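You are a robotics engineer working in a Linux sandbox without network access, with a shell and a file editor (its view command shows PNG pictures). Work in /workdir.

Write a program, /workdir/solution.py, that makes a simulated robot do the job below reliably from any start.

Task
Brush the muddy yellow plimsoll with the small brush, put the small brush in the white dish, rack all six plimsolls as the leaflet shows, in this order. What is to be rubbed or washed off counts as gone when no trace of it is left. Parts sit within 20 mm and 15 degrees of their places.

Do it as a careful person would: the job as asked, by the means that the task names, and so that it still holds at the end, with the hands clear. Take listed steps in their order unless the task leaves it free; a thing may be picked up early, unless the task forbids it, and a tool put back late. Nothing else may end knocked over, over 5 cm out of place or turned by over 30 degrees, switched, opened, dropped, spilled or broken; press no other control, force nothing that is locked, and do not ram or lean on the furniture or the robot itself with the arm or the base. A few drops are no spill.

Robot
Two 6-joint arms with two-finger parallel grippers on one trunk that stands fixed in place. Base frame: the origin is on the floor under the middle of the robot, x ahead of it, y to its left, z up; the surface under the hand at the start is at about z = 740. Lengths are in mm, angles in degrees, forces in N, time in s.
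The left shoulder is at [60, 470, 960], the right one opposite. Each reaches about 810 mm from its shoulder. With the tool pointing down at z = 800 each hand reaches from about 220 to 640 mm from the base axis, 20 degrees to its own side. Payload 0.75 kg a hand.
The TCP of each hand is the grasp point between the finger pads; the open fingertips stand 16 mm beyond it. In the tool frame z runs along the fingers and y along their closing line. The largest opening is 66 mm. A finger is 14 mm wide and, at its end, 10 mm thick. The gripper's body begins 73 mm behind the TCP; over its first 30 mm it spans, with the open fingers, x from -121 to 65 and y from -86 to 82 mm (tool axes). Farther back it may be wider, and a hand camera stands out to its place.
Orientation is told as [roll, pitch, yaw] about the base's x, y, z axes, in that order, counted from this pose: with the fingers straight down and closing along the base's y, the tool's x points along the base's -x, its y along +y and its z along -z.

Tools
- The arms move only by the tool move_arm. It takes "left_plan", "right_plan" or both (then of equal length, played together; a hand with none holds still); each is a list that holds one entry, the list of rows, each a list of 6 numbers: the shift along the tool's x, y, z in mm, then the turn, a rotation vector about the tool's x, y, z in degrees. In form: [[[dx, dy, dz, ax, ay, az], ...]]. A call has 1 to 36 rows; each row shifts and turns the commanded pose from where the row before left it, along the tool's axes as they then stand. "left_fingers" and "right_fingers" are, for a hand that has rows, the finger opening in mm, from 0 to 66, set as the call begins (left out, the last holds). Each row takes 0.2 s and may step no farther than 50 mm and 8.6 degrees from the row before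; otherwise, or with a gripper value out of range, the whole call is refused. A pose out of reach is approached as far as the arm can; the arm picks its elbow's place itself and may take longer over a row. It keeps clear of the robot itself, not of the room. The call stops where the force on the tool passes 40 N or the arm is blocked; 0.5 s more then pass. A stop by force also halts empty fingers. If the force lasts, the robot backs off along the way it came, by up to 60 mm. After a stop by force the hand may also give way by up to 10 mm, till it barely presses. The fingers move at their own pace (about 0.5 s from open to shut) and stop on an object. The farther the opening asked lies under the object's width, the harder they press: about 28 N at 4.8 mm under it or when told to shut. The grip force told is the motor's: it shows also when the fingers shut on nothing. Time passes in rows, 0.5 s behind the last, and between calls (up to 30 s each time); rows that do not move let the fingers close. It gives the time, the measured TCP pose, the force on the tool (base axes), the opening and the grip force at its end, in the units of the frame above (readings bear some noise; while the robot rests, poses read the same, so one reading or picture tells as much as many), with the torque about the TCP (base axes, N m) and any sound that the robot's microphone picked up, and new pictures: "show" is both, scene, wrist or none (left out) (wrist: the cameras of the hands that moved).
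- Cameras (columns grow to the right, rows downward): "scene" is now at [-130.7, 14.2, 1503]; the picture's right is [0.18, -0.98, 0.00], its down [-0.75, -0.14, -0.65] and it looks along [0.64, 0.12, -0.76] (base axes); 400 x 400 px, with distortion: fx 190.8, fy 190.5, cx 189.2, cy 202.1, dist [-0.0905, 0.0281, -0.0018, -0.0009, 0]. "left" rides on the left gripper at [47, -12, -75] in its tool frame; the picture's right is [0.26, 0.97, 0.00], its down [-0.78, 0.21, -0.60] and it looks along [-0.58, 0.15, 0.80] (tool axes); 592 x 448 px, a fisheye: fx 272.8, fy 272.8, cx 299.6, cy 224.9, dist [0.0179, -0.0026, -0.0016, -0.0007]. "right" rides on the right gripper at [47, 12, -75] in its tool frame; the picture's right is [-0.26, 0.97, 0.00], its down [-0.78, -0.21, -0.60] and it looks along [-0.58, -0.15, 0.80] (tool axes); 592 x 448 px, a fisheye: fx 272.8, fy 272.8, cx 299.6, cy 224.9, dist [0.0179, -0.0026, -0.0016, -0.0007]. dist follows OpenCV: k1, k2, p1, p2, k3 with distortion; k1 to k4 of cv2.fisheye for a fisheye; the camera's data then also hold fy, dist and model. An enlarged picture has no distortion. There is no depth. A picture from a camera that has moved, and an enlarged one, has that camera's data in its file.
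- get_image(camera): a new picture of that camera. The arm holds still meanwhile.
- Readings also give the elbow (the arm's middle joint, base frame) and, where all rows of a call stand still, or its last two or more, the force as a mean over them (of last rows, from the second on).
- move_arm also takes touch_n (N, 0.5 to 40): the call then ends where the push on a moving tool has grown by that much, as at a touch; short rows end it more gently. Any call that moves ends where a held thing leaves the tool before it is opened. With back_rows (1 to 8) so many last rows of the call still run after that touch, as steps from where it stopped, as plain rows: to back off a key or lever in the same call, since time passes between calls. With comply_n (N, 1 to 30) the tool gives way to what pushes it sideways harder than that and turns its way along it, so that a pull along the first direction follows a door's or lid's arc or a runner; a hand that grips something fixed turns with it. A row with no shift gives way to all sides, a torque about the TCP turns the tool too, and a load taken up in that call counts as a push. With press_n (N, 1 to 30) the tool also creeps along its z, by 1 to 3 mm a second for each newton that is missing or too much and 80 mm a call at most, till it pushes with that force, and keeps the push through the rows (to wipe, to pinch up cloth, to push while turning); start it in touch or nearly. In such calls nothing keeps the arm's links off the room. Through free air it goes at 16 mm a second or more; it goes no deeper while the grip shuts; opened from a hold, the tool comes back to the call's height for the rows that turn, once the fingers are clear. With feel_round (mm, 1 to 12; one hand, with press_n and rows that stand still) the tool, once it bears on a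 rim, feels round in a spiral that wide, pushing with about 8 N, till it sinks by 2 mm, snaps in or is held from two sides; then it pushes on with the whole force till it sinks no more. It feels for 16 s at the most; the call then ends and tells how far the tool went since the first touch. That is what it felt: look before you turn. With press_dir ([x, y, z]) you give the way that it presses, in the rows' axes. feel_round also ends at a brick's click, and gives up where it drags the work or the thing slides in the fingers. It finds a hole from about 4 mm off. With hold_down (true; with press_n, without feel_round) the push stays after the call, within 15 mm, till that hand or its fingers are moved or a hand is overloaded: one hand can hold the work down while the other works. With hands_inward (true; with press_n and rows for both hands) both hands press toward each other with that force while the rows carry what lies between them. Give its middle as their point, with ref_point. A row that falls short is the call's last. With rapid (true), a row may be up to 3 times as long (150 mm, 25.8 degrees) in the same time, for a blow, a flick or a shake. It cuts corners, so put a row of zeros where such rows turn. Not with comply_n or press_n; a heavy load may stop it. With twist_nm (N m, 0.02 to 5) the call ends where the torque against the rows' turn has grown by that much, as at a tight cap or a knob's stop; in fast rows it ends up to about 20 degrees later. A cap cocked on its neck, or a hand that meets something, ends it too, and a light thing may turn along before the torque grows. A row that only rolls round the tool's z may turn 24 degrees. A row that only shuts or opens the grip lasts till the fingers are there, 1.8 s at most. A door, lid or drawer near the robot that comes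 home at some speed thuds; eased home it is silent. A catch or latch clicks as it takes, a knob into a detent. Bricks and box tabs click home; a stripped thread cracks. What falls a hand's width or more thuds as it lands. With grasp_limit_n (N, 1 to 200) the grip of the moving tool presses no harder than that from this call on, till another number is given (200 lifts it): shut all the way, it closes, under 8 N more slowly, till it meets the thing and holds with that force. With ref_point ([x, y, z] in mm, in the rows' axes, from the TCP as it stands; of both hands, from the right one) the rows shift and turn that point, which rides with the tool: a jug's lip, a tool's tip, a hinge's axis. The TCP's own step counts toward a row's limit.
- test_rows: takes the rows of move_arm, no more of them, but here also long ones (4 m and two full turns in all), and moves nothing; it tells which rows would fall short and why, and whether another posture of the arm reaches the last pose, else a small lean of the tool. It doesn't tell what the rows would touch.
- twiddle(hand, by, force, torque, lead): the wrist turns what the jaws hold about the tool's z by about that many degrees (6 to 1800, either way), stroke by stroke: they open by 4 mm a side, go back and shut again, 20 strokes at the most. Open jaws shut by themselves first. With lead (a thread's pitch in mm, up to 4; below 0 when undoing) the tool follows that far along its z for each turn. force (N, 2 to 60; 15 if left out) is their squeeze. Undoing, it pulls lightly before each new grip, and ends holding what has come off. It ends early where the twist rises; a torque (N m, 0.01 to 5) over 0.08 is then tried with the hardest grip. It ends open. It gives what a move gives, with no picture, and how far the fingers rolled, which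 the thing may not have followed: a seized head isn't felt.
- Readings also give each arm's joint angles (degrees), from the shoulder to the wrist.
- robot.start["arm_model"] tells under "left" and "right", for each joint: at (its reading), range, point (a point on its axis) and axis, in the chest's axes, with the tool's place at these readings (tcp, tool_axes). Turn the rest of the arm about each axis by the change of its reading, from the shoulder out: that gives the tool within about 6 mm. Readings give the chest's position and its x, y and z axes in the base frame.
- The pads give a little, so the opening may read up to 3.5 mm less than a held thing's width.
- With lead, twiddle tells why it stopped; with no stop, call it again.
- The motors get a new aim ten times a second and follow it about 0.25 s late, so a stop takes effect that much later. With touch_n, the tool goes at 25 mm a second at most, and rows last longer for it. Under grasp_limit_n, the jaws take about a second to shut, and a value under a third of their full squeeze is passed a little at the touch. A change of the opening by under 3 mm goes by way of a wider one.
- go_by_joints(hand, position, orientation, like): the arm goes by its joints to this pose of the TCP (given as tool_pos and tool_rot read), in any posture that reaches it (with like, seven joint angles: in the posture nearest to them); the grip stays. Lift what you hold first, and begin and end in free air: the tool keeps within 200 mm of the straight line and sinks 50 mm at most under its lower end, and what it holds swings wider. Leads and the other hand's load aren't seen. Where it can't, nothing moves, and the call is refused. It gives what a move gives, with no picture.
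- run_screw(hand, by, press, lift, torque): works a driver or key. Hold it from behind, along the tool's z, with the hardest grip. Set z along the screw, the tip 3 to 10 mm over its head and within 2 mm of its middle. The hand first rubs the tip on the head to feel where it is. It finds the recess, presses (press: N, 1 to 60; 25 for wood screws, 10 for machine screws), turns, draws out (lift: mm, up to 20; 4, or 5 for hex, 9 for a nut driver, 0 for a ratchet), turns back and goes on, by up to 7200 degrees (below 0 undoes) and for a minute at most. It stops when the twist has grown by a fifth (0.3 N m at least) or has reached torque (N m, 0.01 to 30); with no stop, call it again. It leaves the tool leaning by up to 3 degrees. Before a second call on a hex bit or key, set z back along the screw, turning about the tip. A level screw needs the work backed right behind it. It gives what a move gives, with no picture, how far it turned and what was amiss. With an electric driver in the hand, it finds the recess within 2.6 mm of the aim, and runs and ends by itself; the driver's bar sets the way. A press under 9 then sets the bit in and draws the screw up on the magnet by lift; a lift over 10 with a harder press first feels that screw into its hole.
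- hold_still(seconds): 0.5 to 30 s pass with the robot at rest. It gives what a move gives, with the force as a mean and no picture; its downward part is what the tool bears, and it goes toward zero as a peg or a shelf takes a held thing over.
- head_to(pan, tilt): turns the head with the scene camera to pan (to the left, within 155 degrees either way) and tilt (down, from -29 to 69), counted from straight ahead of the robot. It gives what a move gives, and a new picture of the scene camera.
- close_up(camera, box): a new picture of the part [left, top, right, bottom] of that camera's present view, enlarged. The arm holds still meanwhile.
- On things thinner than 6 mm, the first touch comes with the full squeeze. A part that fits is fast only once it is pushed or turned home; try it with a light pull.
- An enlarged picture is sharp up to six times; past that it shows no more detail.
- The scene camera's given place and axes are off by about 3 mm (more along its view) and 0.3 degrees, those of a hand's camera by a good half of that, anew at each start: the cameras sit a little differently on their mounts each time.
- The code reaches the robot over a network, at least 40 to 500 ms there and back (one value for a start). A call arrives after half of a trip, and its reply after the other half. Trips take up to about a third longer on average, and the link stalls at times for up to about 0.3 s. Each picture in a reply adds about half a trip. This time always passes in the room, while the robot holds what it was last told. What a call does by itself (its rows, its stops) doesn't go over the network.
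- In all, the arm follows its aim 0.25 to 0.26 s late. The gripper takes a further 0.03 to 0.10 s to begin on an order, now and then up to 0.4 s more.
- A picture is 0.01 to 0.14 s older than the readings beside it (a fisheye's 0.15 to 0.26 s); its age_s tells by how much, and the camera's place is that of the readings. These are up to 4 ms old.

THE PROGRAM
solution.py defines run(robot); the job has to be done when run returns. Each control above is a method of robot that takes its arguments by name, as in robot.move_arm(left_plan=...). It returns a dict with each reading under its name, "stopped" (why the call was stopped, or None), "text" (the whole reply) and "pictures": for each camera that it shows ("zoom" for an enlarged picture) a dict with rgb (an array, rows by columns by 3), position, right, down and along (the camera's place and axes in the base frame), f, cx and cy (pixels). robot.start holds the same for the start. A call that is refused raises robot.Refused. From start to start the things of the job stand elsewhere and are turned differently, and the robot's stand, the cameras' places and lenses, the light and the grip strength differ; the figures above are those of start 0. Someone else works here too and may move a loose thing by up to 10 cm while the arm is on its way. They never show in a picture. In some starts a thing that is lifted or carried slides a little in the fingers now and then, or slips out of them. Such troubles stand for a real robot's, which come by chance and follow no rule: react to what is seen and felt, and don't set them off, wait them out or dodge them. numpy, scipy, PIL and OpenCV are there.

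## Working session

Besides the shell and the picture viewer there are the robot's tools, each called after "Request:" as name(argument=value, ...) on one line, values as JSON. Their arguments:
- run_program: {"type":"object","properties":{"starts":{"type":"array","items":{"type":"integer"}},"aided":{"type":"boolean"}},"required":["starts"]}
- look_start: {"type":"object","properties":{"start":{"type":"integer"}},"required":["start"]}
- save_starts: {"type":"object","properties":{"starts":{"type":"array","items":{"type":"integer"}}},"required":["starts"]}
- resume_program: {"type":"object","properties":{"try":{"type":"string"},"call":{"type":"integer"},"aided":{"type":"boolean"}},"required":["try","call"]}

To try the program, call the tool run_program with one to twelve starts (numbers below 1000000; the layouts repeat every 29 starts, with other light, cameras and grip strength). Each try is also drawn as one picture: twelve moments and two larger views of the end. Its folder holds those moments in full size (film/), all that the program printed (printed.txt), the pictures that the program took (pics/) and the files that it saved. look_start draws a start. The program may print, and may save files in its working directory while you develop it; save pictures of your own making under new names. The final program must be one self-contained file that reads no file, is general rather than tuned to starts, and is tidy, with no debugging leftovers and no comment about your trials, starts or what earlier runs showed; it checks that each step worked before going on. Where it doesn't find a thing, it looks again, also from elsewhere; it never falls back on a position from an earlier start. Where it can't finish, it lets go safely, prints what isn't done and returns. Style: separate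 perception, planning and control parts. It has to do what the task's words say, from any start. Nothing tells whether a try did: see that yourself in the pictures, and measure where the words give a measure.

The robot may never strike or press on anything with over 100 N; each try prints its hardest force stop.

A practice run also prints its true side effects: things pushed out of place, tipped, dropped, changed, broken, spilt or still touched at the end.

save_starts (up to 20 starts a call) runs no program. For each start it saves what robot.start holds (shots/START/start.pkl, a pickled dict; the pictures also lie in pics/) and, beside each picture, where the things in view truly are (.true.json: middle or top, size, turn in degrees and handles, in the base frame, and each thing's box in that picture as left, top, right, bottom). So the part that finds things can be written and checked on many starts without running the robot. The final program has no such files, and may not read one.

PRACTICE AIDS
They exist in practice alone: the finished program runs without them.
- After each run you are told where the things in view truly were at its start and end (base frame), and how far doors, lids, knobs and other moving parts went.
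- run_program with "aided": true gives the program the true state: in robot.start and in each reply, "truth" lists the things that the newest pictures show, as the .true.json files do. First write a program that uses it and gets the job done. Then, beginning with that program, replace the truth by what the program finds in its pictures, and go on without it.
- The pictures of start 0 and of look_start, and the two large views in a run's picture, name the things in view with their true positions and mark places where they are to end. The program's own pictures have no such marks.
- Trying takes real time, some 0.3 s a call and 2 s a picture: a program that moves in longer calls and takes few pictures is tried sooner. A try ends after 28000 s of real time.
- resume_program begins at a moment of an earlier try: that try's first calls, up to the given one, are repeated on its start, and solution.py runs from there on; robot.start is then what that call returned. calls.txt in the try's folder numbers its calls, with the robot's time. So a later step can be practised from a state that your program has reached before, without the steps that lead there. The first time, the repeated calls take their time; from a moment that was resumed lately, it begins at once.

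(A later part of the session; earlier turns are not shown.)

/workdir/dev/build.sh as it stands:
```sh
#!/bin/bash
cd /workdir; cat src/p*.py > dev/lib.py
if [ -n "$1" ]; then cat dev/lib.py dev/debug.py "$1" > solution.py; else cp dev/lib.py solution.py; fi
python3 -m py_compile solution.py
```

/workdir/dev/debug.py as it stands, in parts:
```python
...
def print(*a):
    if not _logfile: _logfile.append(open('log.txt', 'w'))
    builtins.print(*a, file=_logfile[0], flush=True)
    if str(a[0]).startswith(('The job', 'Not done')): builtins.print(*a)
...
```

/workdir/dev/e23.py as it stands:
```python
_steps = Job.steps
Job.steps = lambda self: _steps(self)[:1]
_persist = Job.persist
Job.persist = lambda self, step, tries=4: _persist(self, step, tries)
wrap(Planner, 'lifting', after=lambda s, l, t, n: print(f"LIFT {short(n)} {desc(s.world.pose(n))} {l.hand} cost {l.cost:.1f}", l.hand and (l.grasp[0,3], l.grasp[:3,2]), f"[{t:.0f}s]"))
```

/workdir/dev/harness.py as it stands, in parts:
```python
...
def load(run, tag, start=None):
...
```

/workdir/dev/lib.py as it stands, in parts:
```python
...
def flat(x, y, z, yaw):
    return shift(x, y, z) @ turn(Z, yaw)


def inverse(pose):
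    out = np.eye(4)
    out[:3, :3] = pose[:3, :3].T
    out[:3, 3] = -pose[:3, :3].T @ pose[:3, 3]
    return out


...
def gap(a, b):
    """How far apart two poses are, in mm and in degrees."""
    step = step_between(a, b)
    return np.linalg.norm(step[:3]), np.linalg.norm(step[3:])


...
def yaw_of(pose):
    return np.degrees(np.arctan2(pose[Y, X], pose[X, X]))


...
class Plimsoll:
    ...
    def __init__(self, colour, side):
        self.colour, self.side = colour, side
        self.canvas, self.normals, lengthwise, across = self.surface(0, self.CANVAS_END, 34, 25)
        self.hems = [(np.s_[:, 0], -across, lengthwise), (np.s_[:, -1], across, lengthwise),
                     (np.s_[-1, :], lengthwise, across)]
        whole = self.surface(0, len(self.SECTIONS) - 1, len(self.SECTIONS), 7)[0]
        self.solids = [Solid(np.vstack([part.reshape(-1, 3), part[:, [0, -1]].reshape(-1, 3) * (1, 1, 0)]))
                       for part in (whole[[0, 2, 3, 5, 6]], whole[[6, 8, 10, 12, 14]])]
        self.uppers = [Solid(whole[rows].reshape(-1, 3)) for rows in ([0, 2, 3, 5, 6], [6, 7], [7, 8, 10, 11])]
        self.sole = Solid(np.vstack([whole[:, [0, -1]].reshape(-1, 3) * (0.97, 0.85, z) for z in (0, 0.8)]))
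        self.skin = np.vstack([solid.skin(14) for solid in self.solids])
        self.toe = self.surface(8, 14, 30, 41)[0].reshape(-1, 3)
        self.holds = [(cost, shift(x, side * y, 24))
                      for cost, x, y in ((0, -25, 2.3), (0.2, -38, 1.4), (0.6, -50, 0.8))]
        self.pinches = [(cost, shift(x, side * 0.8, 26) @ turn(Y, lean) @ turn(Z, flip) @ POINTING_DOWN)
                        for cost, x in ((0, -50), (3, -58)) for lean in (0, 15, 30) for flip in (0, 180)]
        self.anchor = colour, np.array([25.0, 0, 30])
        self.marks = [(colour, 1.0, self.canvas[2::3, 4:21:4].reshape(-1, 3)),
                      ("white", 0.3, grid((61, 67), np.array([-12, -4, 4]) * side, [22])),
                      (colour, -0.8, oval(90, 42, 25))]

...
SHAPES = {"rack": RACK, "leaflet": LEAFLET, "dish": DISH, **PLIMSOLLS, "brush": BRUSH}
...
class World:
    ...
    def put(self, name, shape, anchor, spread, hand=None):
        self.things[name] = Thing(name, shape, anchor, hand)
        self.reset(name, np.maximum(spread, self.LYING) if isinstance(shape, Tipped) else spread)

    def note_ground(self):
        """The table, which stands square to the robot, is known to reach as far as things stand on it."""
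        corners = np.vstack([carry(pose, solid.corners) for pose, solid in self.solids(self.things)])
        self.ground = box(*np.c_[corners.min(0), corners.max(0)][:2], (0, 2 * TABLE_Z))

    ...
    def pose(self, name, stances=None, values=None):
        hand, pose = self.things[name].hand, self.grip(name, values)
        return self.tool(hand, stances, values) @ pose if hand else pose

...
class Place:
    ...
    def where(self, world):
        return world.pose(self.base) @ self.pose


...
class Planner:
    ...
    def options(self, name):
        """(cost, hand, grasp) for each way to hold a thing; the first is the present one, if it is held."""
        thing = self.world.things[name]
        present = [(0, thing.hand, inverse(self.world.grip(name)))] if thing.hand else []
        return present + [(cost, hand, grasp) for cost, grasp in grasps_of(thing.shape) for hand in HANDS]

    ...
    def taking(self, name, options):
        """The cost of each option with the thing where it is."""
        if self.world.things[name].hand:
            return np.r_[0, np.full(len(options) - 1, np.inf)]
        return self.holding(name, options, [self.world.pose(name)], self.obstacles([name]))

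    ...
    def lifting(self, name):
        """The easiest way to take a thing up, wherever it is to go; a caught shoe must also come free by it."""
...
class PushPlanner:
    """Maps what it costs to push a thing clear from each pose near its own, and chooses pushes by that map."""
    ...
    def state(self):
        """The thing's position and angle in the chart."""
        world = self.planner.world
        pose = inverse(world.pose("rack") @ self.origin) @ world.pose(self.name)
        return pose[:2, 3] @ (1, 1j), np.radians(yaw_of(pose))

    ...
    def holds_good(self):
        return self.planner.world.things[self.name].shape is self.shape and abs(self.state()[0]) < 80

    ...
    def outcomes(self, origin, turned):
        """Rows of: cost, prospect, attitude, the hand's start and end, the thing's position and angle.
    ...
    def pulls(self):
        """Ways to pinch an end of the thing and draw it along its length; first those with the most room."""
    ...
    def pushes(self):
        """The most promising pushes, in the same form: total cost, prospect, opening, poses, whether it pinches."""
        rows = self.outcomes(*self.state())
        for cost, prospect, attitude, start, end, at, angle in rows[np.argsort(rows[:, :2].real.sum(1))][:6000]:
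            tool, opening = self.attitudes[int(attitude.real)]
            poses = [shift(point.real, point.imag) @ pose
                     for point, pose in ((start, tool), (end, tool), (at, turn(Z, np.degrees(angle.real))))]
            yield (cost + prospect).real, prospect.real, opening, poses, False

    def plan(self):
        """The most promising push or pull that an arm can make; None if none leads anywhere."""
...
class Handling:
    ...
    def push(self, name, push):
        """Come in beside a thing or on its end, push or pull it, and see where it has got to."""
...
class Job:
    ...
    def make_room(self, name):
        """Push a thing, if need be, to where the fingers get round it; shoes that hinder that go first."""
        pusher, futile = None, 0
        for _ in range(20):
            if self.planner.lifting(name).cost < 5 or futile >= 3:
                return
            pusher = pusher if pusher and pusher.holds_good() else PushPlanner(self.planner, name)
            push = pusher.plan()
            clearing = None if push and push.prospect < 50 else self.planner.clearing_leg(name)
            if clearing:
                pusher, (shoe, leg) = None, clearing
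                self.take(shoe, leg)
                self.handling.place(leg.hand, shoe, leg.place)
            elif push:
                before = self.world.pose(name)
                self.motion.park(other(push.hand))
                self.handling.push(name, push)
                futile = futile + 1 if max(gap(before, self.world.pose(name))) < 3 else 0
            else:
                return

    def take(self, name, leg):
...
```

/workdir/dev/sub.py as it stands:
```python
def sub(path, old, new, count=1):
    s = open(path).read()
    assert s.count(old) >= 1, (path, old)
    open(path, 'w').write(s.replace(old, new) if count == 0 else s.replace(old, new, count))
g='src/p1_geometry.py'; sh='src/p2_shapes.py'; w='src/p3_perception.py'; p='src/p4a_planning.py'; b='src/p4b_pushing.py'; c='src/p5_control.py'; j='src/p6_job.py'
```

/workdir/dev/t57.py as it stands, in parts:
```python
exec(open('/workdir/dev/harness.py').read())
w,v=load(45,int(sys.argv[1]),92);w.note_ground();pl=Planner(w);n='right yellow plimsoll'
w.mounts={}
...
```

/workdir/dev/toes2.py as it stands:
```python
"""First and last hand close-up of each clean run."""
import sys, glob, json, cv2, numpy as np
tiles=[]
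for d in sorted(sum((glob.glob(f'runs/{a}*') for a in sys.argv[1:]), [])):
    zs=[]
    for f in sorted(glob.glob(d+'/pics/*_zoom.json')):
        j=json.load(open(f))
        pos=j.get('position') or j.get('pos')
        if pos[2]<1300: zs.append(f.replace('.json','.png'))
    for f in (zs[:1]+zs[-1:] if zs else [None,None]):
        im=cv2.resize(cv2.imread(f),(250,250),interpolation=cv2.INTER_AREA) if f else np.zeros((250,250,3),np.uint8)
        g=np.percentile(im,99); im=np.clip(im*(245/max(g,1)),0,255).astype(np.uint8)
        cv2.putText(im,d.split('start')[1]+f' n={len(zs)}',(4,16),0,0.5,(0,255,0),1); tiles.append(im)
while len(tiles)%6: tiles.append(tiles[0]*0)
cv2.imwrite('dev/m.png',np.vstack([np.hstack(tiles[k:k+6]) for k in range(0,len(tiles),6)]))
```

```bash
cd /workdir && cp -r src bak/src_ctx14 && python3 - <<'E'
exec(open('dev/sub.py').read())
sub(sh,"""                        for cost, x in ((0, -50), (3, -58)) for lean in (0, 15, 30) for flip in (0, 180)]""",
"""                        for cost, x in ((0, -50), (2, -57), (4, -63)) for lean in (0, 8, 18) for flip in (0, 180)]""")
E
./dev/build.sh dev/e23.py
cat > dev/t58.py <<'E'
exec(open('/workdir/dev/harness.py').read())
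w,v=load(45,47,92);w.note_ground();pl=Planner(w);n='right yellow plimsoll'
for x,y,yaw in eval(sys.argv[1]):
    w.put(n,SHAPES[n],w.pose('rack')@flat(x,y,0,yaw),w.FOUND);pp=None
    for k in range(5):
        r=inverse(w.pose('rack'))@w.pose(n);t0=time.time();l=pl.lifting(n)
        print(k,r[:2,3],round(yaw_of(r)),'taking',pl.taking(n,pl.options(n)).min().round(1),l.hand,round(l.cost,1),l.hand and (l.grasp[0,3],l.grasp[:3,2]),round(time.time()-t0),flush=True)
        if l.cost<5: break
        pp=pp if pp and pp.holds_good() else PushPlanner(pl,n)
        P=pp.plan()
        if not P: break
        print('   ',P.pinch,P.opening,P.start.pose[:3,3],P.end.pose[:3,3],P.start.pose[:3,2],round(P.prospect),[round(p[0]) for p in pp.pulls()][:5])
        w.put(n,SHAPES[n],P.outcome.where(w),w.FOUND)
    print()
E
(OMP_NUM_THREADS=1 python3 dev/t58.py "[(39,133,179),(30,100,170)]" > /tmp/a.txt &  OMP_NUM_THREADS=1 python3 dev/t58.py "[(35,165,-170),(40,60,180)]" > /tmp/b.txt; wait); cat /tmp/a.txt /tmp/b.txt
```

```text
0 [ 39. 133.] 179 taking 4.7 None inf None 5
    True 55.0 [ 96.  132.8  26. ] [116.  132.5  26. ] [ 0.1 -0.  -1. ] 13 [14, 15, 16, 16, 17]
1 [ 59.  132.7] 179 taking 0.5 None inf None 31
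    True 55.0 [109.  132.6  26. ] [129.  132.2  26. ] [ 0.3 -0.  -1. ] 13 [15, 15, 15, 17, 17]
2 [ 79.  132.3] 179 taking 0.3 left 1.7 (np.float64(-25.0), array([-0.2,  0. , -1. ])) 9

0 [ 30. 100.] 170 taking inf None inf None 0
    False 52 [-72. 136.  31.] [-72.  97.  31.] [-0. -0. -1.] 35 [35, 37, 44]
1 [39.3 87.8] -177 taking inf None inf None 0
    True 55.0 [96.2 91.4 26. ] [116.2  92.3  26. ] [ 0.1  0.  -1. ] 24 [24, 25, 26, 26, 27]
2 [59.3 88.8] -177 taking 1.1 None inf None 14
    True 55.0 [109.2  92.   26. ] [129.2  93.   26. ] [ 0.3  0.  -1. ] 21 [23, 23, 25, 25, 25]
3 [79.3 89.7] -177 taking 0.7 left 0.7 (np.float64(-38.0), array([-0.2,  0. , -1. ])) 3

0 [ 35. 165.] -170 taking inf None inf None 0
    True 55.0 [ 96.9 176.7  26. ] [131.4 182.8  26. ] [ 0.1  0.  -1. ] 10 [17, 19, 19, 23, 25]
1 [ 69.5 171.1] -170 taking 0.4 left 0.4 (np.float64(-50.0), array([-0.2,  0. , -1. ])) 1

0 [40. 60.] 180 taking inf None inf None 0
    False 52 [40. 22. 31.] [ 40. 103.  31.] [ 0.  0. -1.] 23 [22, 24, 24, 26, 26]
1 [ 42.  137.4] 179 taking 3.1 None inf None 10
    True 55.0 [ 99.  136.9  26. ] [119.  136.4  26. ] [ 0.1 -0.  -1. ] 11 [13, 15, 15, 15, 17]
2 [ 62.  136.9] 179 taking 0.4 left 4.4 (np.float64(-50.0), array([-0.2,  0. , -1. ])) 24
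```

Request:
run_program(starts=[92,2934])

```text
start 92: the program ran to its end; ended at 511 s after 169 calls; force stops 0; side effects: none; picture: runs/046_start92/film.png
truly, at the start (base frame, mm): small brush middle [487.0, -112.0, 756.0], turned -8.0 degrees; muddy yellow plimsoll middle [376.0, 149.0, 763.0], turned 178.0 degrees; dish top [574.0, -268.0, 744.0], turned -69.0 degrees; left red plimsoll middle [336.0, -80.0, 763.0], turned 13.0 degrees; right red plimsoll middle [367.0, 401.0, 763.0], turned -176.0 degrees; right yellow plimsoll middle [493.0, 248.0, 763.0], turned 173.0 degrees; left blue plimsoll middle [368.0, 40.0, 763.0], turned 167.0 degrees; right blue plimsoll middle [401.0, 539.0, 763.0], turned 22.0 degrees
truly, at the end (base frame, mm): small brush middle [487.0, -112.0, 756.0], turned -8.0 degrees; muddy yellow plimsoll middle [376.0, 149.0, 763.0], turned 178.0 degrees; dish top [574.0, -268.0, 744.0], turned -69.0 degrees; left red plimsoll middle [336.0, -80.0, 763.0], turned 13.0 degrees; right red plimsoll middle [336.0, 335.0, 763.0], turned -165.0 degrees; right yellow plimsoll middle [581.0, 534.0, 763.0], turned -158.0 degrees; left blue plimsoll middle [368.0, 40.0, 763.0], turned 167.0 degrees; right blue plimsoll middle [401.0, 539.0, 763.0], turned 22.0 degrees
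The job is done.

start 2934: the program ran to its end; ended at 615 s after 212 calls; force stops 0; side effects: none; picture: runs/046_start2934/film.png
truly, at the start (base frame, mm): small brush middle [487.0, -112.0, 756.0], turned -8.0 degrees; muddy yellow plimsoll middle [376.0, 149.0, 763.0], turned 178.0 degrees; dish top [574.0, -268.0, 744.0], turned -69.0 degrees; left red plimsoll middle [336.0, -80.0, 763.0], turned 13.0 degrees; right red plimsoll middle [367.0, 401.0, 763.0], turned -176.0 degrees; right yellow plimsoll middle [493.0, 248.0, 763.0], turned 173.0 degrees; left blue plimsoll middle [368.0, 40.0, 763.0], turned 167.0 degrees; right blue plimsoll middle [401.0, 539.0, 763.0], turned 22.0 degrees; white dish middle [574.0, -268.0, 748.0], turned -69.0 degrees
truly, at the end (base frame, mm): small brush middle [487.0, -112.0, 756.0], turned -8.0 degrees; muddy yellow plimsoll middle [376.0, 149.0, 763.0], turned 178.0 degrees; dish top [574.0, -268.0, 744.0], turned -69.0 degrees; left red plimsoll middle [336.0, -80.0, 763.0], turned 13.0 degrees; right red plimsoll middle [367.0, 401.0, 763.0], turned -176.0 degrees; right yellow plimsoll middle [578.0, 543.0, 763.0], turned 158.0 degrees; left blue plimsoll middle [368.0, 40.0, 763.0], turned 167.0 degrees; right blue plimsoll middle [401.0, 539.0, 763.0], turned 22.0 degrees
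The job is done.
```

```bash
cd /workdir && for s in 92 2934; do echo == $s; grep -E '^(PUSH|LIFT|trouble|PLACED)' runs/046_start$s/log.txt | cut -c1-200; done
```

```text
== 92
LIFT ryp (489,248,-0 y173 t0) None cost inf None [0s]
PUSH left open 52 [396.5 216.4 773.6] -> [440.8 235.  773.7] axis [ 0.5  0.  -0.9] from (489,248,-0 y173 t0) expect (527,249,0 y167 t0) prospect 127 [4s]
PUSHED to (512,242,0 y157 t0)
LIFT ryp (512,242,0 y157 t0) None cost inf None [0s]
PUSH left open 52 [456.9 206.8 770.6] -> [456.6 290.8 770.5] axis [ 0. -0. -1.] from (512,242,0 y157 t0) expect (535,298,-0 y136 t0) prospect 112 [2s]
PUSHED to (524,283,-0 y114 t0)
LIFT ryp (524,283,-0 y114 t0) None cost inf None [0s]
PUSH left open 16 [513.2 203.1 770.7] -> [512.9 287.1 770.6] axis [ 0. -0. -1.] from (524,283,-0 y114 t0) expect (550,317,-0 y132 t0) prospect 97 [0s]
PUSHED to (537,310,0 y138 t0)
LIFT ryp (537,310,0 y138 t0) None cost inf None [0s]
PUSH left open 52 [462.5 370.9 769.5] -> [462.9 286.9 769.5] axis [ 0.2  0.3 -0.9] from (537,310,0 y138 t0) expect (555,260,-0 y172 t0) prospect 76 [0s]
trouble: not where it was: the right red plimsoll
LIFT ryp (537,310,-0 y137 t0) None cost inf None [0s]
PUSH left open 16 [512.9 259.1 772.7] -> [512.6 337.1 772.7] axis [ 0.  -0.3 -1. ] from (537,310,-0 y137 t0) expect (566,355,-0 y135 t0) prospect 67 [0s]
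PUSHED to (549,348,0 y121 t0)
LIFT ryp (549,348,0 y121 t0) None cost inf None [0s]
PUSH left open 16 [512.2 427.1 770.5] -> [512.6 343.1 770.5] axis [ 0. -0. -1.] from (549,348,0 y121 t0) expect (561,287,-0 y152 t0) prospect 65 [0s]
PUSHED to (558,306,0 y167 t0)
LIFT ryp (558,306,0 y167 t0) None cost inf None [0s]
PUSH left open 52 [456.9 352.8 769.9] -> [457.1 307.8 769.9] axis [ 0. -0. -1.] from (558,306,0 y167 t0) expect (568,291,-0 y-178 t0) prospect 32 [2s]
PUSHED to (566,305,0 y-177 t0)
LIFT ryp (566,305,0 y-177 t0) None cost inf None [0s]
PUSH left PINCH 55.0 [628.9 308.7 765.8] -> [648.8 309.8 765.8] axis [ 0.1  0.  -1. ] from (566,305,0 y-177 t0) expect (586,306,-0 y-177 t0) prospect 20 [3s]
PUSHED to (586,307,0 y-179 t0)
LIFT ryp (586,307,0 y-179 t0) None cost inf None [13s]
PUSH left PINCH 55.0 [643.5 309.2 765.6] -> [663.5 309.7 765.6] axis [ 0.3  0.  -0.9] from (586,307,0 y-179 t0) expect (607,307,-0 y-179 t0) prospect 19 [2s]
PUSHED to (603,307,0 y-178 t0)
LIFT ryp (603,307,0 y-178 t0) left cost 0.4 (np.float64(-38.0), array([-0.2,  0. , -1. ])) [4s]
LIFT ryp (603,307,0 y-178 t0) left cost 0.4 (np.float64(-38.0), array([-0.2,  0. , -1. ])) [3s]
PLACED ryp [ 1.3  0.4 -0.   0.1 -0.1  0.1]
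== 2934
LIFT ryp (488,244,-0 y172 t0) None cost inf None [0s]
PUSH left open 16 [397.2 231.1 773.7] -> [436.1 247.  773.8] axis [ 0.5 -0.  -0.9] from (488,244,-0 y172 t0) expect (520,249,-0 y161 t0) prospect 136 [3s]
PUSHED to (505,239,0 y163 t0)
LIFT ryp (505,239,0 y163 t0) None cost inf None [0s]
PUSH left open 16 [415.7 267.1 773.5] -> [436.7 267.  773.5] axis [ 0.5 -0.  -0.9] from (505,239,0 y163 t0) expect (520,237,-0 y160 t0) prospect 133 [4s]
PUSHED to (507,239,0 y162 t0)
LIFT ryp (507,239,0 y162 t0) None cost inf None [0s]
PUSH left open 0 [415.8 263.  775.2] -> [436.8 262.9 775.3] axis [ 0.5  0.3 -0.8] from (507,239,0 y162 t0) expect (522,236,-0 y160 t0) prospect 134 [3s]
PUSHED to (509,238,0 y162 t0)
LIFT ryp (509,238,0 y162 t0) None cost inf None [0s]
PUSH left open 0 [415.7 259.  773.6] -> [436.7 258.9 773.6] axis [ 0.5 -0.  -0.9] from (509,238,0 y162 t0) expect (520,236,-0 y161 t0) prospect 134 [3s]
PUSHED to (510,238,0 y162 t0)
LIFT ryp (510,238,0 y162 t0) None cost inf None [0s]
LIFT ryp (510,238,0 y162 t0) None cost inf None [0s]
trouble: no way was found to move the right yellow plimsoll
LIFT ryp (510,237,0 y162 t0) None cost inf None [0s]
PUSH left open 0 [419.7 253.  775.3] -> [436.3 259.8 775.3] axis [ 0.5  0.3 -0.8] from (510,237,0 y162 t0) expect (520,238,-0 y158 t0) prospect 134 [2s]
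PUSHED to (511,238,0 y162 t0)
LIFT ryp (511,238,0 y162 t0) None cost inf None [0s]
PUSH left open 52 [455.5 202.8 770.7] -> [455.9 286.8 770.7] axis [ 0.  0. -1.] from (511,238,0 y162 t0) expect (532,298,-0 y140 t0) prospect 122 [2s]
PUSHED to (524,280,-0 y115 t0)
LIFT ryp (524,280,-0 y115 t0) None cost inf None [0s]
PUSH left open 16 [511.5 194.6 772.8] -> [511.9 275.6 772.8] axis [ 0.  -0.3 -1. ] from (524,280,-0 y115 t0) expect (549,312,-0 y132 t0) prospect 102 [0s]
PUSHED to (533,299,0 y133 t0)
LIFT ryp (533,299,0 y133 t0) None cost inf None [0s]
PUSH left open 16 [511.8 242.6 772.8] -> [512.2 326.6 772.8] axis [ 0.  -0.3 -1. ] from (533,299,0 y133 t0) expect (565,345,-0 y133 t0) prospect 88 [0s]
PUSHED to (546,338,-0 y127 t0)
LIFT ryp (546,338,-0 y127 t0) None cost inf None [0s]
PUSH left open 16 [512.7 412.6 772.8] -> [512.2 328.6 772.8] axis [ 0.   0.3 -1. ] from (546,338,-0 y127 t0) expect (560,278,-0 y157 t0) prospect 65 [0s]
PUSHED to (572,300,-0 y172 t0)
LIFT ryp (572,300,-0 y172 t0) None cost inf None [0s]
PUSH left open 0 [629.9 253.9 775. ] -> [638.  273.2 775. ] axis [ 0.2 -0.3 -0.9] from (572,300,-0 y172 t0) expect (572,308,-0 y179 t0) prospect 23 [2s]
PUSHED to (573,300,-0 y174 t0)
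LIFT ryp (573,300,-0 y174 t0) None cost inf None [0s]
PUSH left PINCH 55.0 [622.5 295.3 765.9] -> [642.4 293.2 765.9] axis [ 0.1 -0.  -1. ] from (573,300,-0 y174 t0) expect (593,298,-0 y174 t0) prospect 22 [2s]
PUSHED to (594,297,0 y174 t0)
LIFT ryp (594,297,0 y174 t0) left cost 5.1 (np.float64(-50.0), array([-0.2,  0. , -1. ])) [14s]
PUSH left PINCH 55.0 [643.4 292.7 766. ] -> [663.3 290.5 766. ] axis [ 0.3 -0.  -0.9] from (594,297,0 y174 t0) expect (613,295,0 y174 t0) prospect 22 [1s]
PUSHED to (612,294,-0 y174 t0)
LIFT ryp (612,294,-0 y174 t0) left cost 0.9 (np.float64(-38.0), array([-0.3,  0. , -0.9])) [0s]
LIFT ryp (612,294,-0 y174 t0) left cost 0.9 (np.float64(-38.0), array([-0.3,  0. , -0.9])) [0s]
PLACED ryp [ 0.5 -0.  -1.3  0.1 -0.  -0.4]
```

View /workdir/runs/046_start2934/film.png

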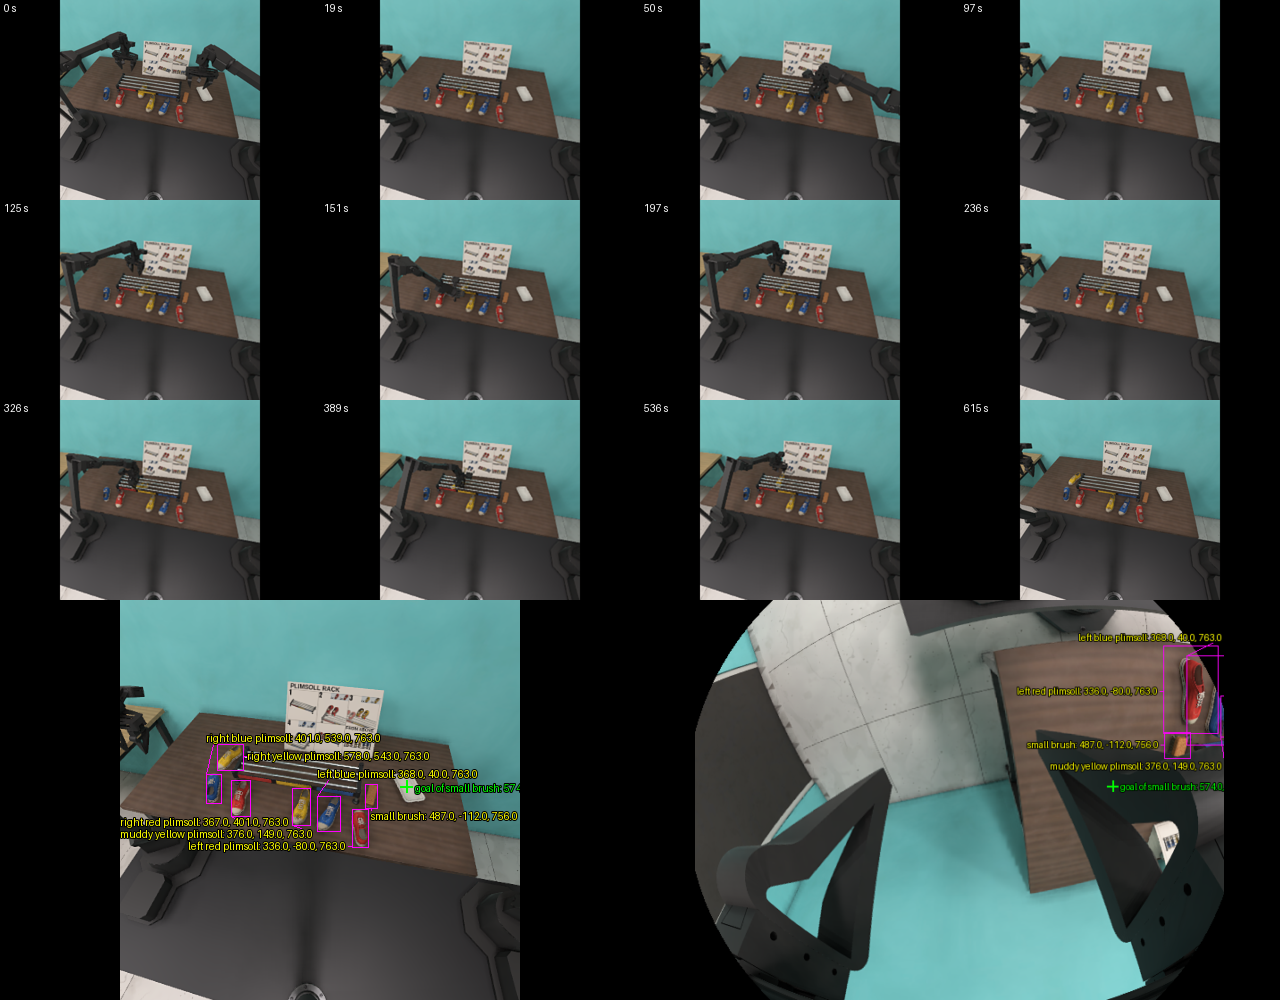

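```bash
cd /workdir && python3 - <<'E'
exec(open('dev/sub.py').read())
sub(b,'''        """The most promising pushes, in the same form: total cost, prospect, opening, poses, whether it pinches."""
        rows = self.outcomes(*self.state())
''','''        """The most promising pushes, in the same form: total cost, prospect, opening, poses, whether it pinches.

        A push costs more if it ends where something has gone wrong before.
        """
        rows = self.outcomes(*self.state())
        for _, tool in self.planner.setbacks:
            rows[:, 0] += 8 * (abs(rows[:, 4] - (inverse(self.chart.frame) @ tool)[:2, 3] @ (1, 1j)) < 20)
''')
sub(j,'''                futile = futile + 1 if max(gap(before, self.world.pose(name))) < 3 else 0
''','''                futile = futile + 1 if max(gap(before, self.world.pose(name))) < 3 else 0
                if futile:
                    self.planner.setbacks.append((push.hand, push.end.where(self.world)))
''')
E
cat dev/e0.py; ./dev/build.sh dev/e0.py; grep -n "def caught" -A8 src/p3_perception.py
```

```text
233:    def caught(self, name):
234-        """Whether a shoe is under the rack, whose rails are too low for its heel."""
235-        skin = carry(inverse(self.pose("rack")) @ self.pose(name), self.things[name].shape.skin)
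236-        return name in PLIMSOLLS and not self.things[name].hand and RACK.cage.distance(skin).min() < 0
237-
238-    def held_by(self, hand):
239-        return next((name for name, thing in self.things.items() if thing.hand == hand), None)
240-
241-    # ---- poses
```

Request:
run_program(starts=[2963,2992])

```text
start 2963: the program ran to its end; ended at 1249 s after 412 calls; force stops 0; side effects: none; picture: runs/047_start2963/film.png
truly, at the start (base frame, mm): small brush middle [487.0, -112.0, 756.0], turned -8.0 degrees; muddy yellow plimsoll middle [376.0, 149.0, 763.0], turned 178.0 degrees; dish top [574.0, -268.0, 744.0], turned -69.0 degrees; left red plimsoll middle [336.0, -80.0, 763.0], turned 13.0 degrees; right red plimsoll middle [367.0, 401.0, 763.0], turned -176.0 degrees; right yellow plimsoll middle [493.0, 248.0, 763.0], turned 173.0 degrees; left blue plimsoll middle [368.0, 40.0, 763.0], turned 167.0 degrees; right blue plimsoll middle [401.0, 539.0, 763.0], turned 22.0 degrees; white dish middle [574.0, -268.0, 748.0], turned -69.0 degrees
truly, at the end (base frame, mm): small brush middle [573.0, -269.0, 760.0], turned -160.0 degrees; muddy yellow plimsoll middle [535.0, 237.0, 825.0], turned 0.0 degrees; dish top [574.0, -268.0, 744.0], turned -69.0 degrees; left red plimsoll middle [532.0, 402.0, 825.0], turned 0.0 degrees; right red plimsoll middle [534.0, 331.0, 825.0], turned 0.0 degrees; right yellow plimsoll middle [534.0, 164.0, 825.0], turned 0.0 degrees; left blue plimsoll middle [533.0, 71.0, 825.0], turned 0.0 degrees; right blue plimsoll middle [533.0, 0.0, 825.0], turned 1.0 degrees
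The job is done.

start 2992: the program ran to its end; ended at 1824 s after 619 calls; force stops 0; side effects: none; picture: runs/047_start2992/film.png
truly, at the start (base frame, mm): small brush middle [487.0, -112.0, 756.0], turned -8.0 degrees; muddy yellow plimsoll middle [376.0, 149.0, 763.0], turned 178.0 degrees; dish top [574.0, -268.0, 744.0], turned -69.0 degrees; left red plimsoll middle [336.0, -80.0, 763.0], turned 13.0 degrees; right red plimsoll middle [367.0, 401.0, 763.0], turned -176.0 degrees; right yellow plimsoll middle [493.0, 248.0, 763.0], turned 173.0 degrees; left blue plimsoll middle [368.0, 40.0, 763.0], turned 167.0 degrees; right blue plimsoll middle [401.0, 539.0, 763.0], turned 22.0 degrees
truly, at the end (base frame, mm): small brush middle [572.0, -269.0, 760.0], turned -160.0 degrees; muddy yellow plimsoll middle [533.0, 237.0, 825.0], turned 0.0 degrees; dish top [574.0, -268.0, 744.0], turned -69.0 degrees; left red plimsoll middle [534.0, 401.0, 825.0], turned 0.0 degrees; right red plimsoll middle [534.0, 328.0, 825.0], turned 0.0 degrees; right yellow plimsoll middle [536.0, 164.0, 825.0], turned 0.0 degrees; left blue plimsoll middle [534.0, 70.0, 825.0], turned 0.0 degrees; right blue plimsoll middle [533.0, -3.0, 825.0], turned 2.0 degrees
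The job is done.
```

```bash
cd /workdir && for s in 2963 2992; do echo == $s; grep -E '^(PUSH|trouble|PLACED|the |MUD|FALLEN|HANDOVER)' runs/047_start$s/log.txt | cut -c1-190; done; python3 dev/toes2.py 047
```

```text
== 2963
PUSH left open 0 [397.4 243.4 773.5] -> [441.7 262.  773.7] axis [ 0.5  0.  -0.9] from (490,247,-0 y173 t0) expect (527,250,0 y164 t0) prospect 128 [2s]
PUSHED to (516,248,0 y163 t0)
PUSH left open 52 [457.9 213.8 770.8] -> [457.4 297.8 770.9] axis [ 0.  0. -1.] from (516,248,0 y163 t0) expect (536,308,0 y139 t0) prospect 117 [1s]
PUSHED to (527,289,-0 y116 t0)
PUSH left open 16 [514.  208.2 773. ] -> [513.6 292.2 773. ] axis [ 0.  -0.3 -1. ] from (527,289,-0 y116 t0) expect (554,323,0 y132 t0) prospect 95 [0s]
PUSHED to (529,322,0 y133 t0)
PUSH left open 16 [513.8 266.2 770.9] -> [513.4 347.2 770.9] axis [ 0.  0. -1.] from (529,322,0 y133 t0) expect (557,371,0 y141 t0) prospect 83 [0s]
PLACED rrp [-0.4  0.7  0.   0.1 -0.2  0.3]
PUSH left open 16 [513.9 262.1 772.9] -> [513.6 331.1 772.8] axis [ 0.  -0.3 -1. ] from (529,322,0 y133 t0) expect (551,364,-0 y143 t0) prospect 70 [0s]
PUSHED to (539,348,0 y140 t0)
PUSH left open 52 [457.3 409.8 770.8] -> [457.7 325.8 770.9] axis [ 0.   0.3 -1. ] from (539,348,0 y140 t0) expect (554,298,-0 y176 t0) prospect 58 [0s]
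PUSHED to (565,332,0 y-168 t0)
PUSH left open 52 [463.9 287.8 771.1] -> [463.7 338.8 771. ] axis [ 0.3 -0.3 -0.9] from (565,332,0 y-168 t0) expect (577,350,0 y176 t0) prospect 18 [2s]
PUSHED to (566,333,0 y-173 t0)
PUSH left PINCH 55.0 [628.4 341.5 766.1] -> [648.3 343.9 766.1] axis [ 0.1  0.  -1. ] from (566,333,0 y-173 t0) expect (586,336,-0 y-173 t0) prospect 16 [2s]
PUSHED to (584,336,-0 y-172 t0)
PUSH left PINCH 55.0 [633.5 343.3 765.9] -> [653.3 346.1 765.9] axis [ 0.1  0.  -1. ] from (584,336,-0 y-172 t0) expect (604,338,-0 y-172 t0) prospect 15 [2s]
PUSHED to (602,339,0 y-171 t0)
PLACED ryp [-0.   0.2  0.9  0.1 -0.   0.1]
MUD 3.05 lyp scene at (374,149,0 y178 t0)
MUD 0.14 ryp scene at (575,532,1 y-158 t0)
PUSH right open 0 [501.6 -78.  772.6] -> [ 501.7 -105.   772.6] axis [ 0.   0.3 -1. ] from (486,-112,0 y-7 t0) expect (486,-135,-0 y-8 t0) prospect 0 [5s]
PUSHED to (485,-131,0 y-15 t0)
PLACED lyp [-1.1  0.5  0.8 -0.  -0.4  0.5]
MUD 2.96 lyp right at (301,176,1 y-89 t0)
MUD 2.28 lyp right at (301,176,1 y-89 t0)
MUD 1.66 lyp right at (301,178,1 y-88 t0)
MUD 0.26 lyp right at (301,178,1 y-88 t0)
MUD 0.15 lyp right at (304,184,1 y-85 t0)
PLACED brush [-0.2  1.  -3.   0.5  0.2 -0.3]
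PLACED rrp [ 0.2  2.  -1.8  0.1  0.6 -0.1]
PLACED lrp [-2.4  0.5  0.8 -0.1 -0.3  0.2]
PLACED lrp [-1.8  0.8 -1.3  0.   0.1  0.3]
PLACED lyp [ 0.3  0.7 -1.1  0.1  0.4  0.3]
PLACED ryp [-0.6  0.4 -1.8  0.   0.4 -0.2]
PLACED lbp [-0.4 -0.9 -1.4 -0.1  0.5  0.3]
PLACED rbp [ 0.6 -0.2 -0.8  0.2 -0.4  0.1]
PLACED rbp [-1.1  0.8 -2.2 -0.   0.3  0.8]
== 2992
PUSH left open 0 [401.3 253.  775.5] -> [440.  269.2 775.6] axis [ 0.5  0.3 -0.8] from (492,251,-0 y173 t0) expect (525,255,0 y165 t0) prospect 136 [5s]
PUSHED to (513,254,0 y167 t0)
PUSH left open 0 [423.4 261.2 775.5] -> [440.  268.1 775.5] axis [ 0.5  0.3 -0.8] from (513,254,0 y167 t0) expect (526,254,0 y165 t0) prospect 136 [2s]
PUSHED to (513,254,-0 y168 t0)
PUSH left open 52 [419.7 225.2 773.5] -> [444.6 235.6 773.6] axis [ 0.5  0.  -0.9] from (513,254,-0 y168 t0) expect (529,256,0 y162 t0) prospect 128 [3s]
PUSHED to (518,253,0 y168 t0)
PUSH left open 52 [427.8 225.2 773.5] -> [444.7 242.3 773.6] axis [ 0.5  0.  -0.9] from (518,253,0 y168 t0) expect (528,256,-0 y162 t0) prospect 127 [2s]
PUSHED to (518,253,0 y168 t0)
PUSH left open 52 [467.7 229.4 786.6] -> [467.6 268.4 786.6] axis [ 0.5  0.  -0.9] from (518,253,0 y168 t0) expect (525,259,-0 y160 t0) prospect 134 [2s]
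PUSHED to (519,253,0 y162 t0)
PUSH left open 52 [459.8 219.3 770.7] -> [459.4 303.3 770.8] axis [ 0.  0. -1.] from (519,253,0 y162 t0) expect (540,310,-0 y137 t0) prospect 114 [1s]
trouble: not where it was: the left yellow plimsoll
PUSH left open 52 [461.6 245.3 786.5] -> [471.9 270.3 786.6] axis [ 0.5  0.  -0.9] from (520,253,-0 y162 t0) expect (529,255,-0 y158 t0) prospect 133 [1s]
PLACED lyp [ 2.5  0.2 -0.6  0.1 -0.2 -0.3]
PUSH left open 52 [459.9 219.3 770.5] -> [459.6 303.3 770.6] axis [ 0.  0. -1.] from (520,253,-0 y162 t0) expect (540,309,-0 y137 t0) prospect 111 [1s]
PUSHED to (531,293,-0 y117 t0)
PUSH left open 16 [515.9 217.5 772.7] -> [515.7 301.5 772.8] axis [ 0.  -0.3 -1. ] from (531,293,-0 y117 t0) expect (560,329,-0 y130 t0) prospect 93 [0s]
PUSHED to (544,317,0 y127 t0)
PUSH left open 16 [515.4 393.5 772.8] -> [515.7 312.5 772.8] axis [ 0.   0.3 -1. ] from (544,317,0 y127 t0) expect (562,261,-0 y155 t0) prospect 76 [0s]
PUSHED to (555,283,-0 y173 t0)
PUSH left open 52 [459.7 325.4 770.4] -> [459.9 256.4 770.4] axis [ 0.  0. -1.] from (555,283,-0 y173 t0) expect (569,259,-0 y-162 t0) prospect 56 [4s]
PUSHED to (564,283,0 y-161 t0)
PUSH left open 52 [468.  233.4 769.1] -> [467.9 284.4 769.1] axis [ 0.3  0.  -1. ] from (564,283,0 y-161 t0) expect (575,305,-0 y180 t0) prospect 27 [2s]
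PUSHED to (563,282,0 y-162 t0)
PUSH left open 52 [466.  231.4 771.1] -> [465.8 306.4 771.1] axis [ 0.2 -0.3 -0.9] from (563,282,0 y-162 t0) expect (581,308,-0 y175 t0) prospect 29 [3s]
PUSHED to (564,283,-0 y-161 t0)
PUSH left open 16 [516.  229.5 770.6] -> [515.8 277.5 770.6] axis [ 0.  0. -1.] from (564,283,-0 y-161 t0) expect (571,311,-0 y-180 t0) prospect 30 [2s]
PUSHED to (561,303,-0 y172 t0)
PUSH left open 0 [619.9 257.8 773.1] -> [629.  280.  773.2] axis [ 0.  -0.3 -1. ] from (561,303,-0 y172 t0) expect (561,311,-0 y-180 t0) prospect 47 [1s]
PUSHED to (561,306,0 y178 t0)
PUSH left PINCH 55.0 [624.6 305.3 765.9] -> [644.6 304.8 765.9] axis [ 0.1 -0.  -1. ] from (561,306,0 y178 t0) expect (582,306,-0 y178 t0) prospect 26 [2s]
PUSHED to (578,303,-0 y179 t0)
PUSH left PINCH 55.0 [628.2 302.6 765.9] -> [648.2 302.1 765.9] axis [ 0.1 -0.  -1. ] from (578,303,-0 y179 t0) expect (598,302,-0 y179 t0) prospect 21 [3s]
PUSHED to (596,300,0 y178 t0)
trouble: the left arm stopped: stopped in row 10 (left hand): the held thing left the tool; the commanded pose is now the measured one
the right yellow plimsoll has slipped out of the left hand
FALLEN 39 ryp ('(599,331,50 y-2 t47)', array([ 0.9, -0.3])) [18.6s]
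PUSH left open 52 [571.8 289.7 773. ] -> [571.6 349.7 773. ] axis [ 0.   0.3 -1. ] from (599,331,50 y-2 t47) expect (599,384,0 y-4 t0) prospect 43 [2s]
trouble: not where it was: the right yellow plimsoll
FALLEN 40 ryp ('(606,327,43 y-10 t53)', array([ 0.9, -0.3])) [16.1s]
PUSH left open 0 [625.9 283.8 774. ] -> [625.8 343.8 774. ] axis [ 0.  -0.5 -0.9] from (606,327,43 y-10 t53) expect (603,384,0 y-3 t0) prospect 34 [2s]
trouble: the left hand is held up 42 mm short of its aim
FALLEN 41 ryp ('(639,329,24 y-8 t36)', array([ 0.9, -0.3])) [18.3s]
PUSH left open 16 [700.  278.  774.5] -> [699.9 323.  774.4] axis [ 0.5  0.  -0.9] from (639,329,24 y-8 t36) expect (635,353,0 y10 t0) prospect 19 [2s]
FALLEN 42 ryp ('(667,404,1 y-21 t0)', array([0., 1.])) [19.9s]
PUSHED to (667,404,1 y-21 t0)
PUSH left open 16 [665.6 455.9 775.2] -> [665.7 413.9 775.2] axis [ 0.3  0.3 -0.9] from (667,404,1 y-21 t0) expect (670,374,0 y-8 t0) prospect 11 [2s]
PUSHED to (668,390,0 y-9 t0)
PLACED ryp [ 1.5 -1.2  1.2  0.  -0.1  0.6]
MUD 2.64 lyp scene at (523,518,1 y-158 t1)
MUD 0.58 ryp scene at (352,313,1 y0 t0)
PUSH right open 0 [506.9 -74.5 772.5] -> [ 495.5 -102.2  772.4] axis [ 0.   0.3 -1. ] from (487,-107,0 y173 t1) expect (480,-133,-1 y175 t0) prospect 0 [5s]
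PUSHED to (483,-126,0 y170 t0)
PLACED lyp [-2.3 -0.3 -0.5  0.1 -0.1 -1.2]
MUD 2.97 lyp right at (300,177,1 y-91 t0)
MUD 2.26 lyp right at (300,176,1 y-91 t0)
MUD 1.85 lyp right at (300,177,1 y-91 t0)
MUD 1.85 lyp right at (300,177,1 y-91 t0)
MUD 1.27 lyp right at (300,178,1 y-91 t0)
MUD 0.27 lyp right at (300,178,1 y-91 t0)
MUD 0.28 lyp right at (301,178,1 y-91 t0)
PLACED brush [-1.2 -0.5 -3.2 -0.8 -0.1 -1. ]
PLACED rrp [ 1.1  0.  -0.4  0.1  0.4  0. ]
PLACED lrp [-1.3  0.5  0.7  0.  -0.1 -0.3]
PLACED lrp [-0.2  0.2 -1.3  0.   0.1  0.3]
PLACED ryp [ 1.6  0.8 -1.   0.1  0.4 -0.1]
PLACED lyp [-2.   0.4  0.1  0.1  0.4  0.6]
PLACED lbp [ 0.4 -0.8 -1.7 -0.1  0.4 -0.1]
PLACED rbp [ 0.3 -1.1 -1.8  0.1 -0.2  0.5]
PLACED rbp [-0.2 -1.5 -1.6 -0.   0.3  2.1]
```

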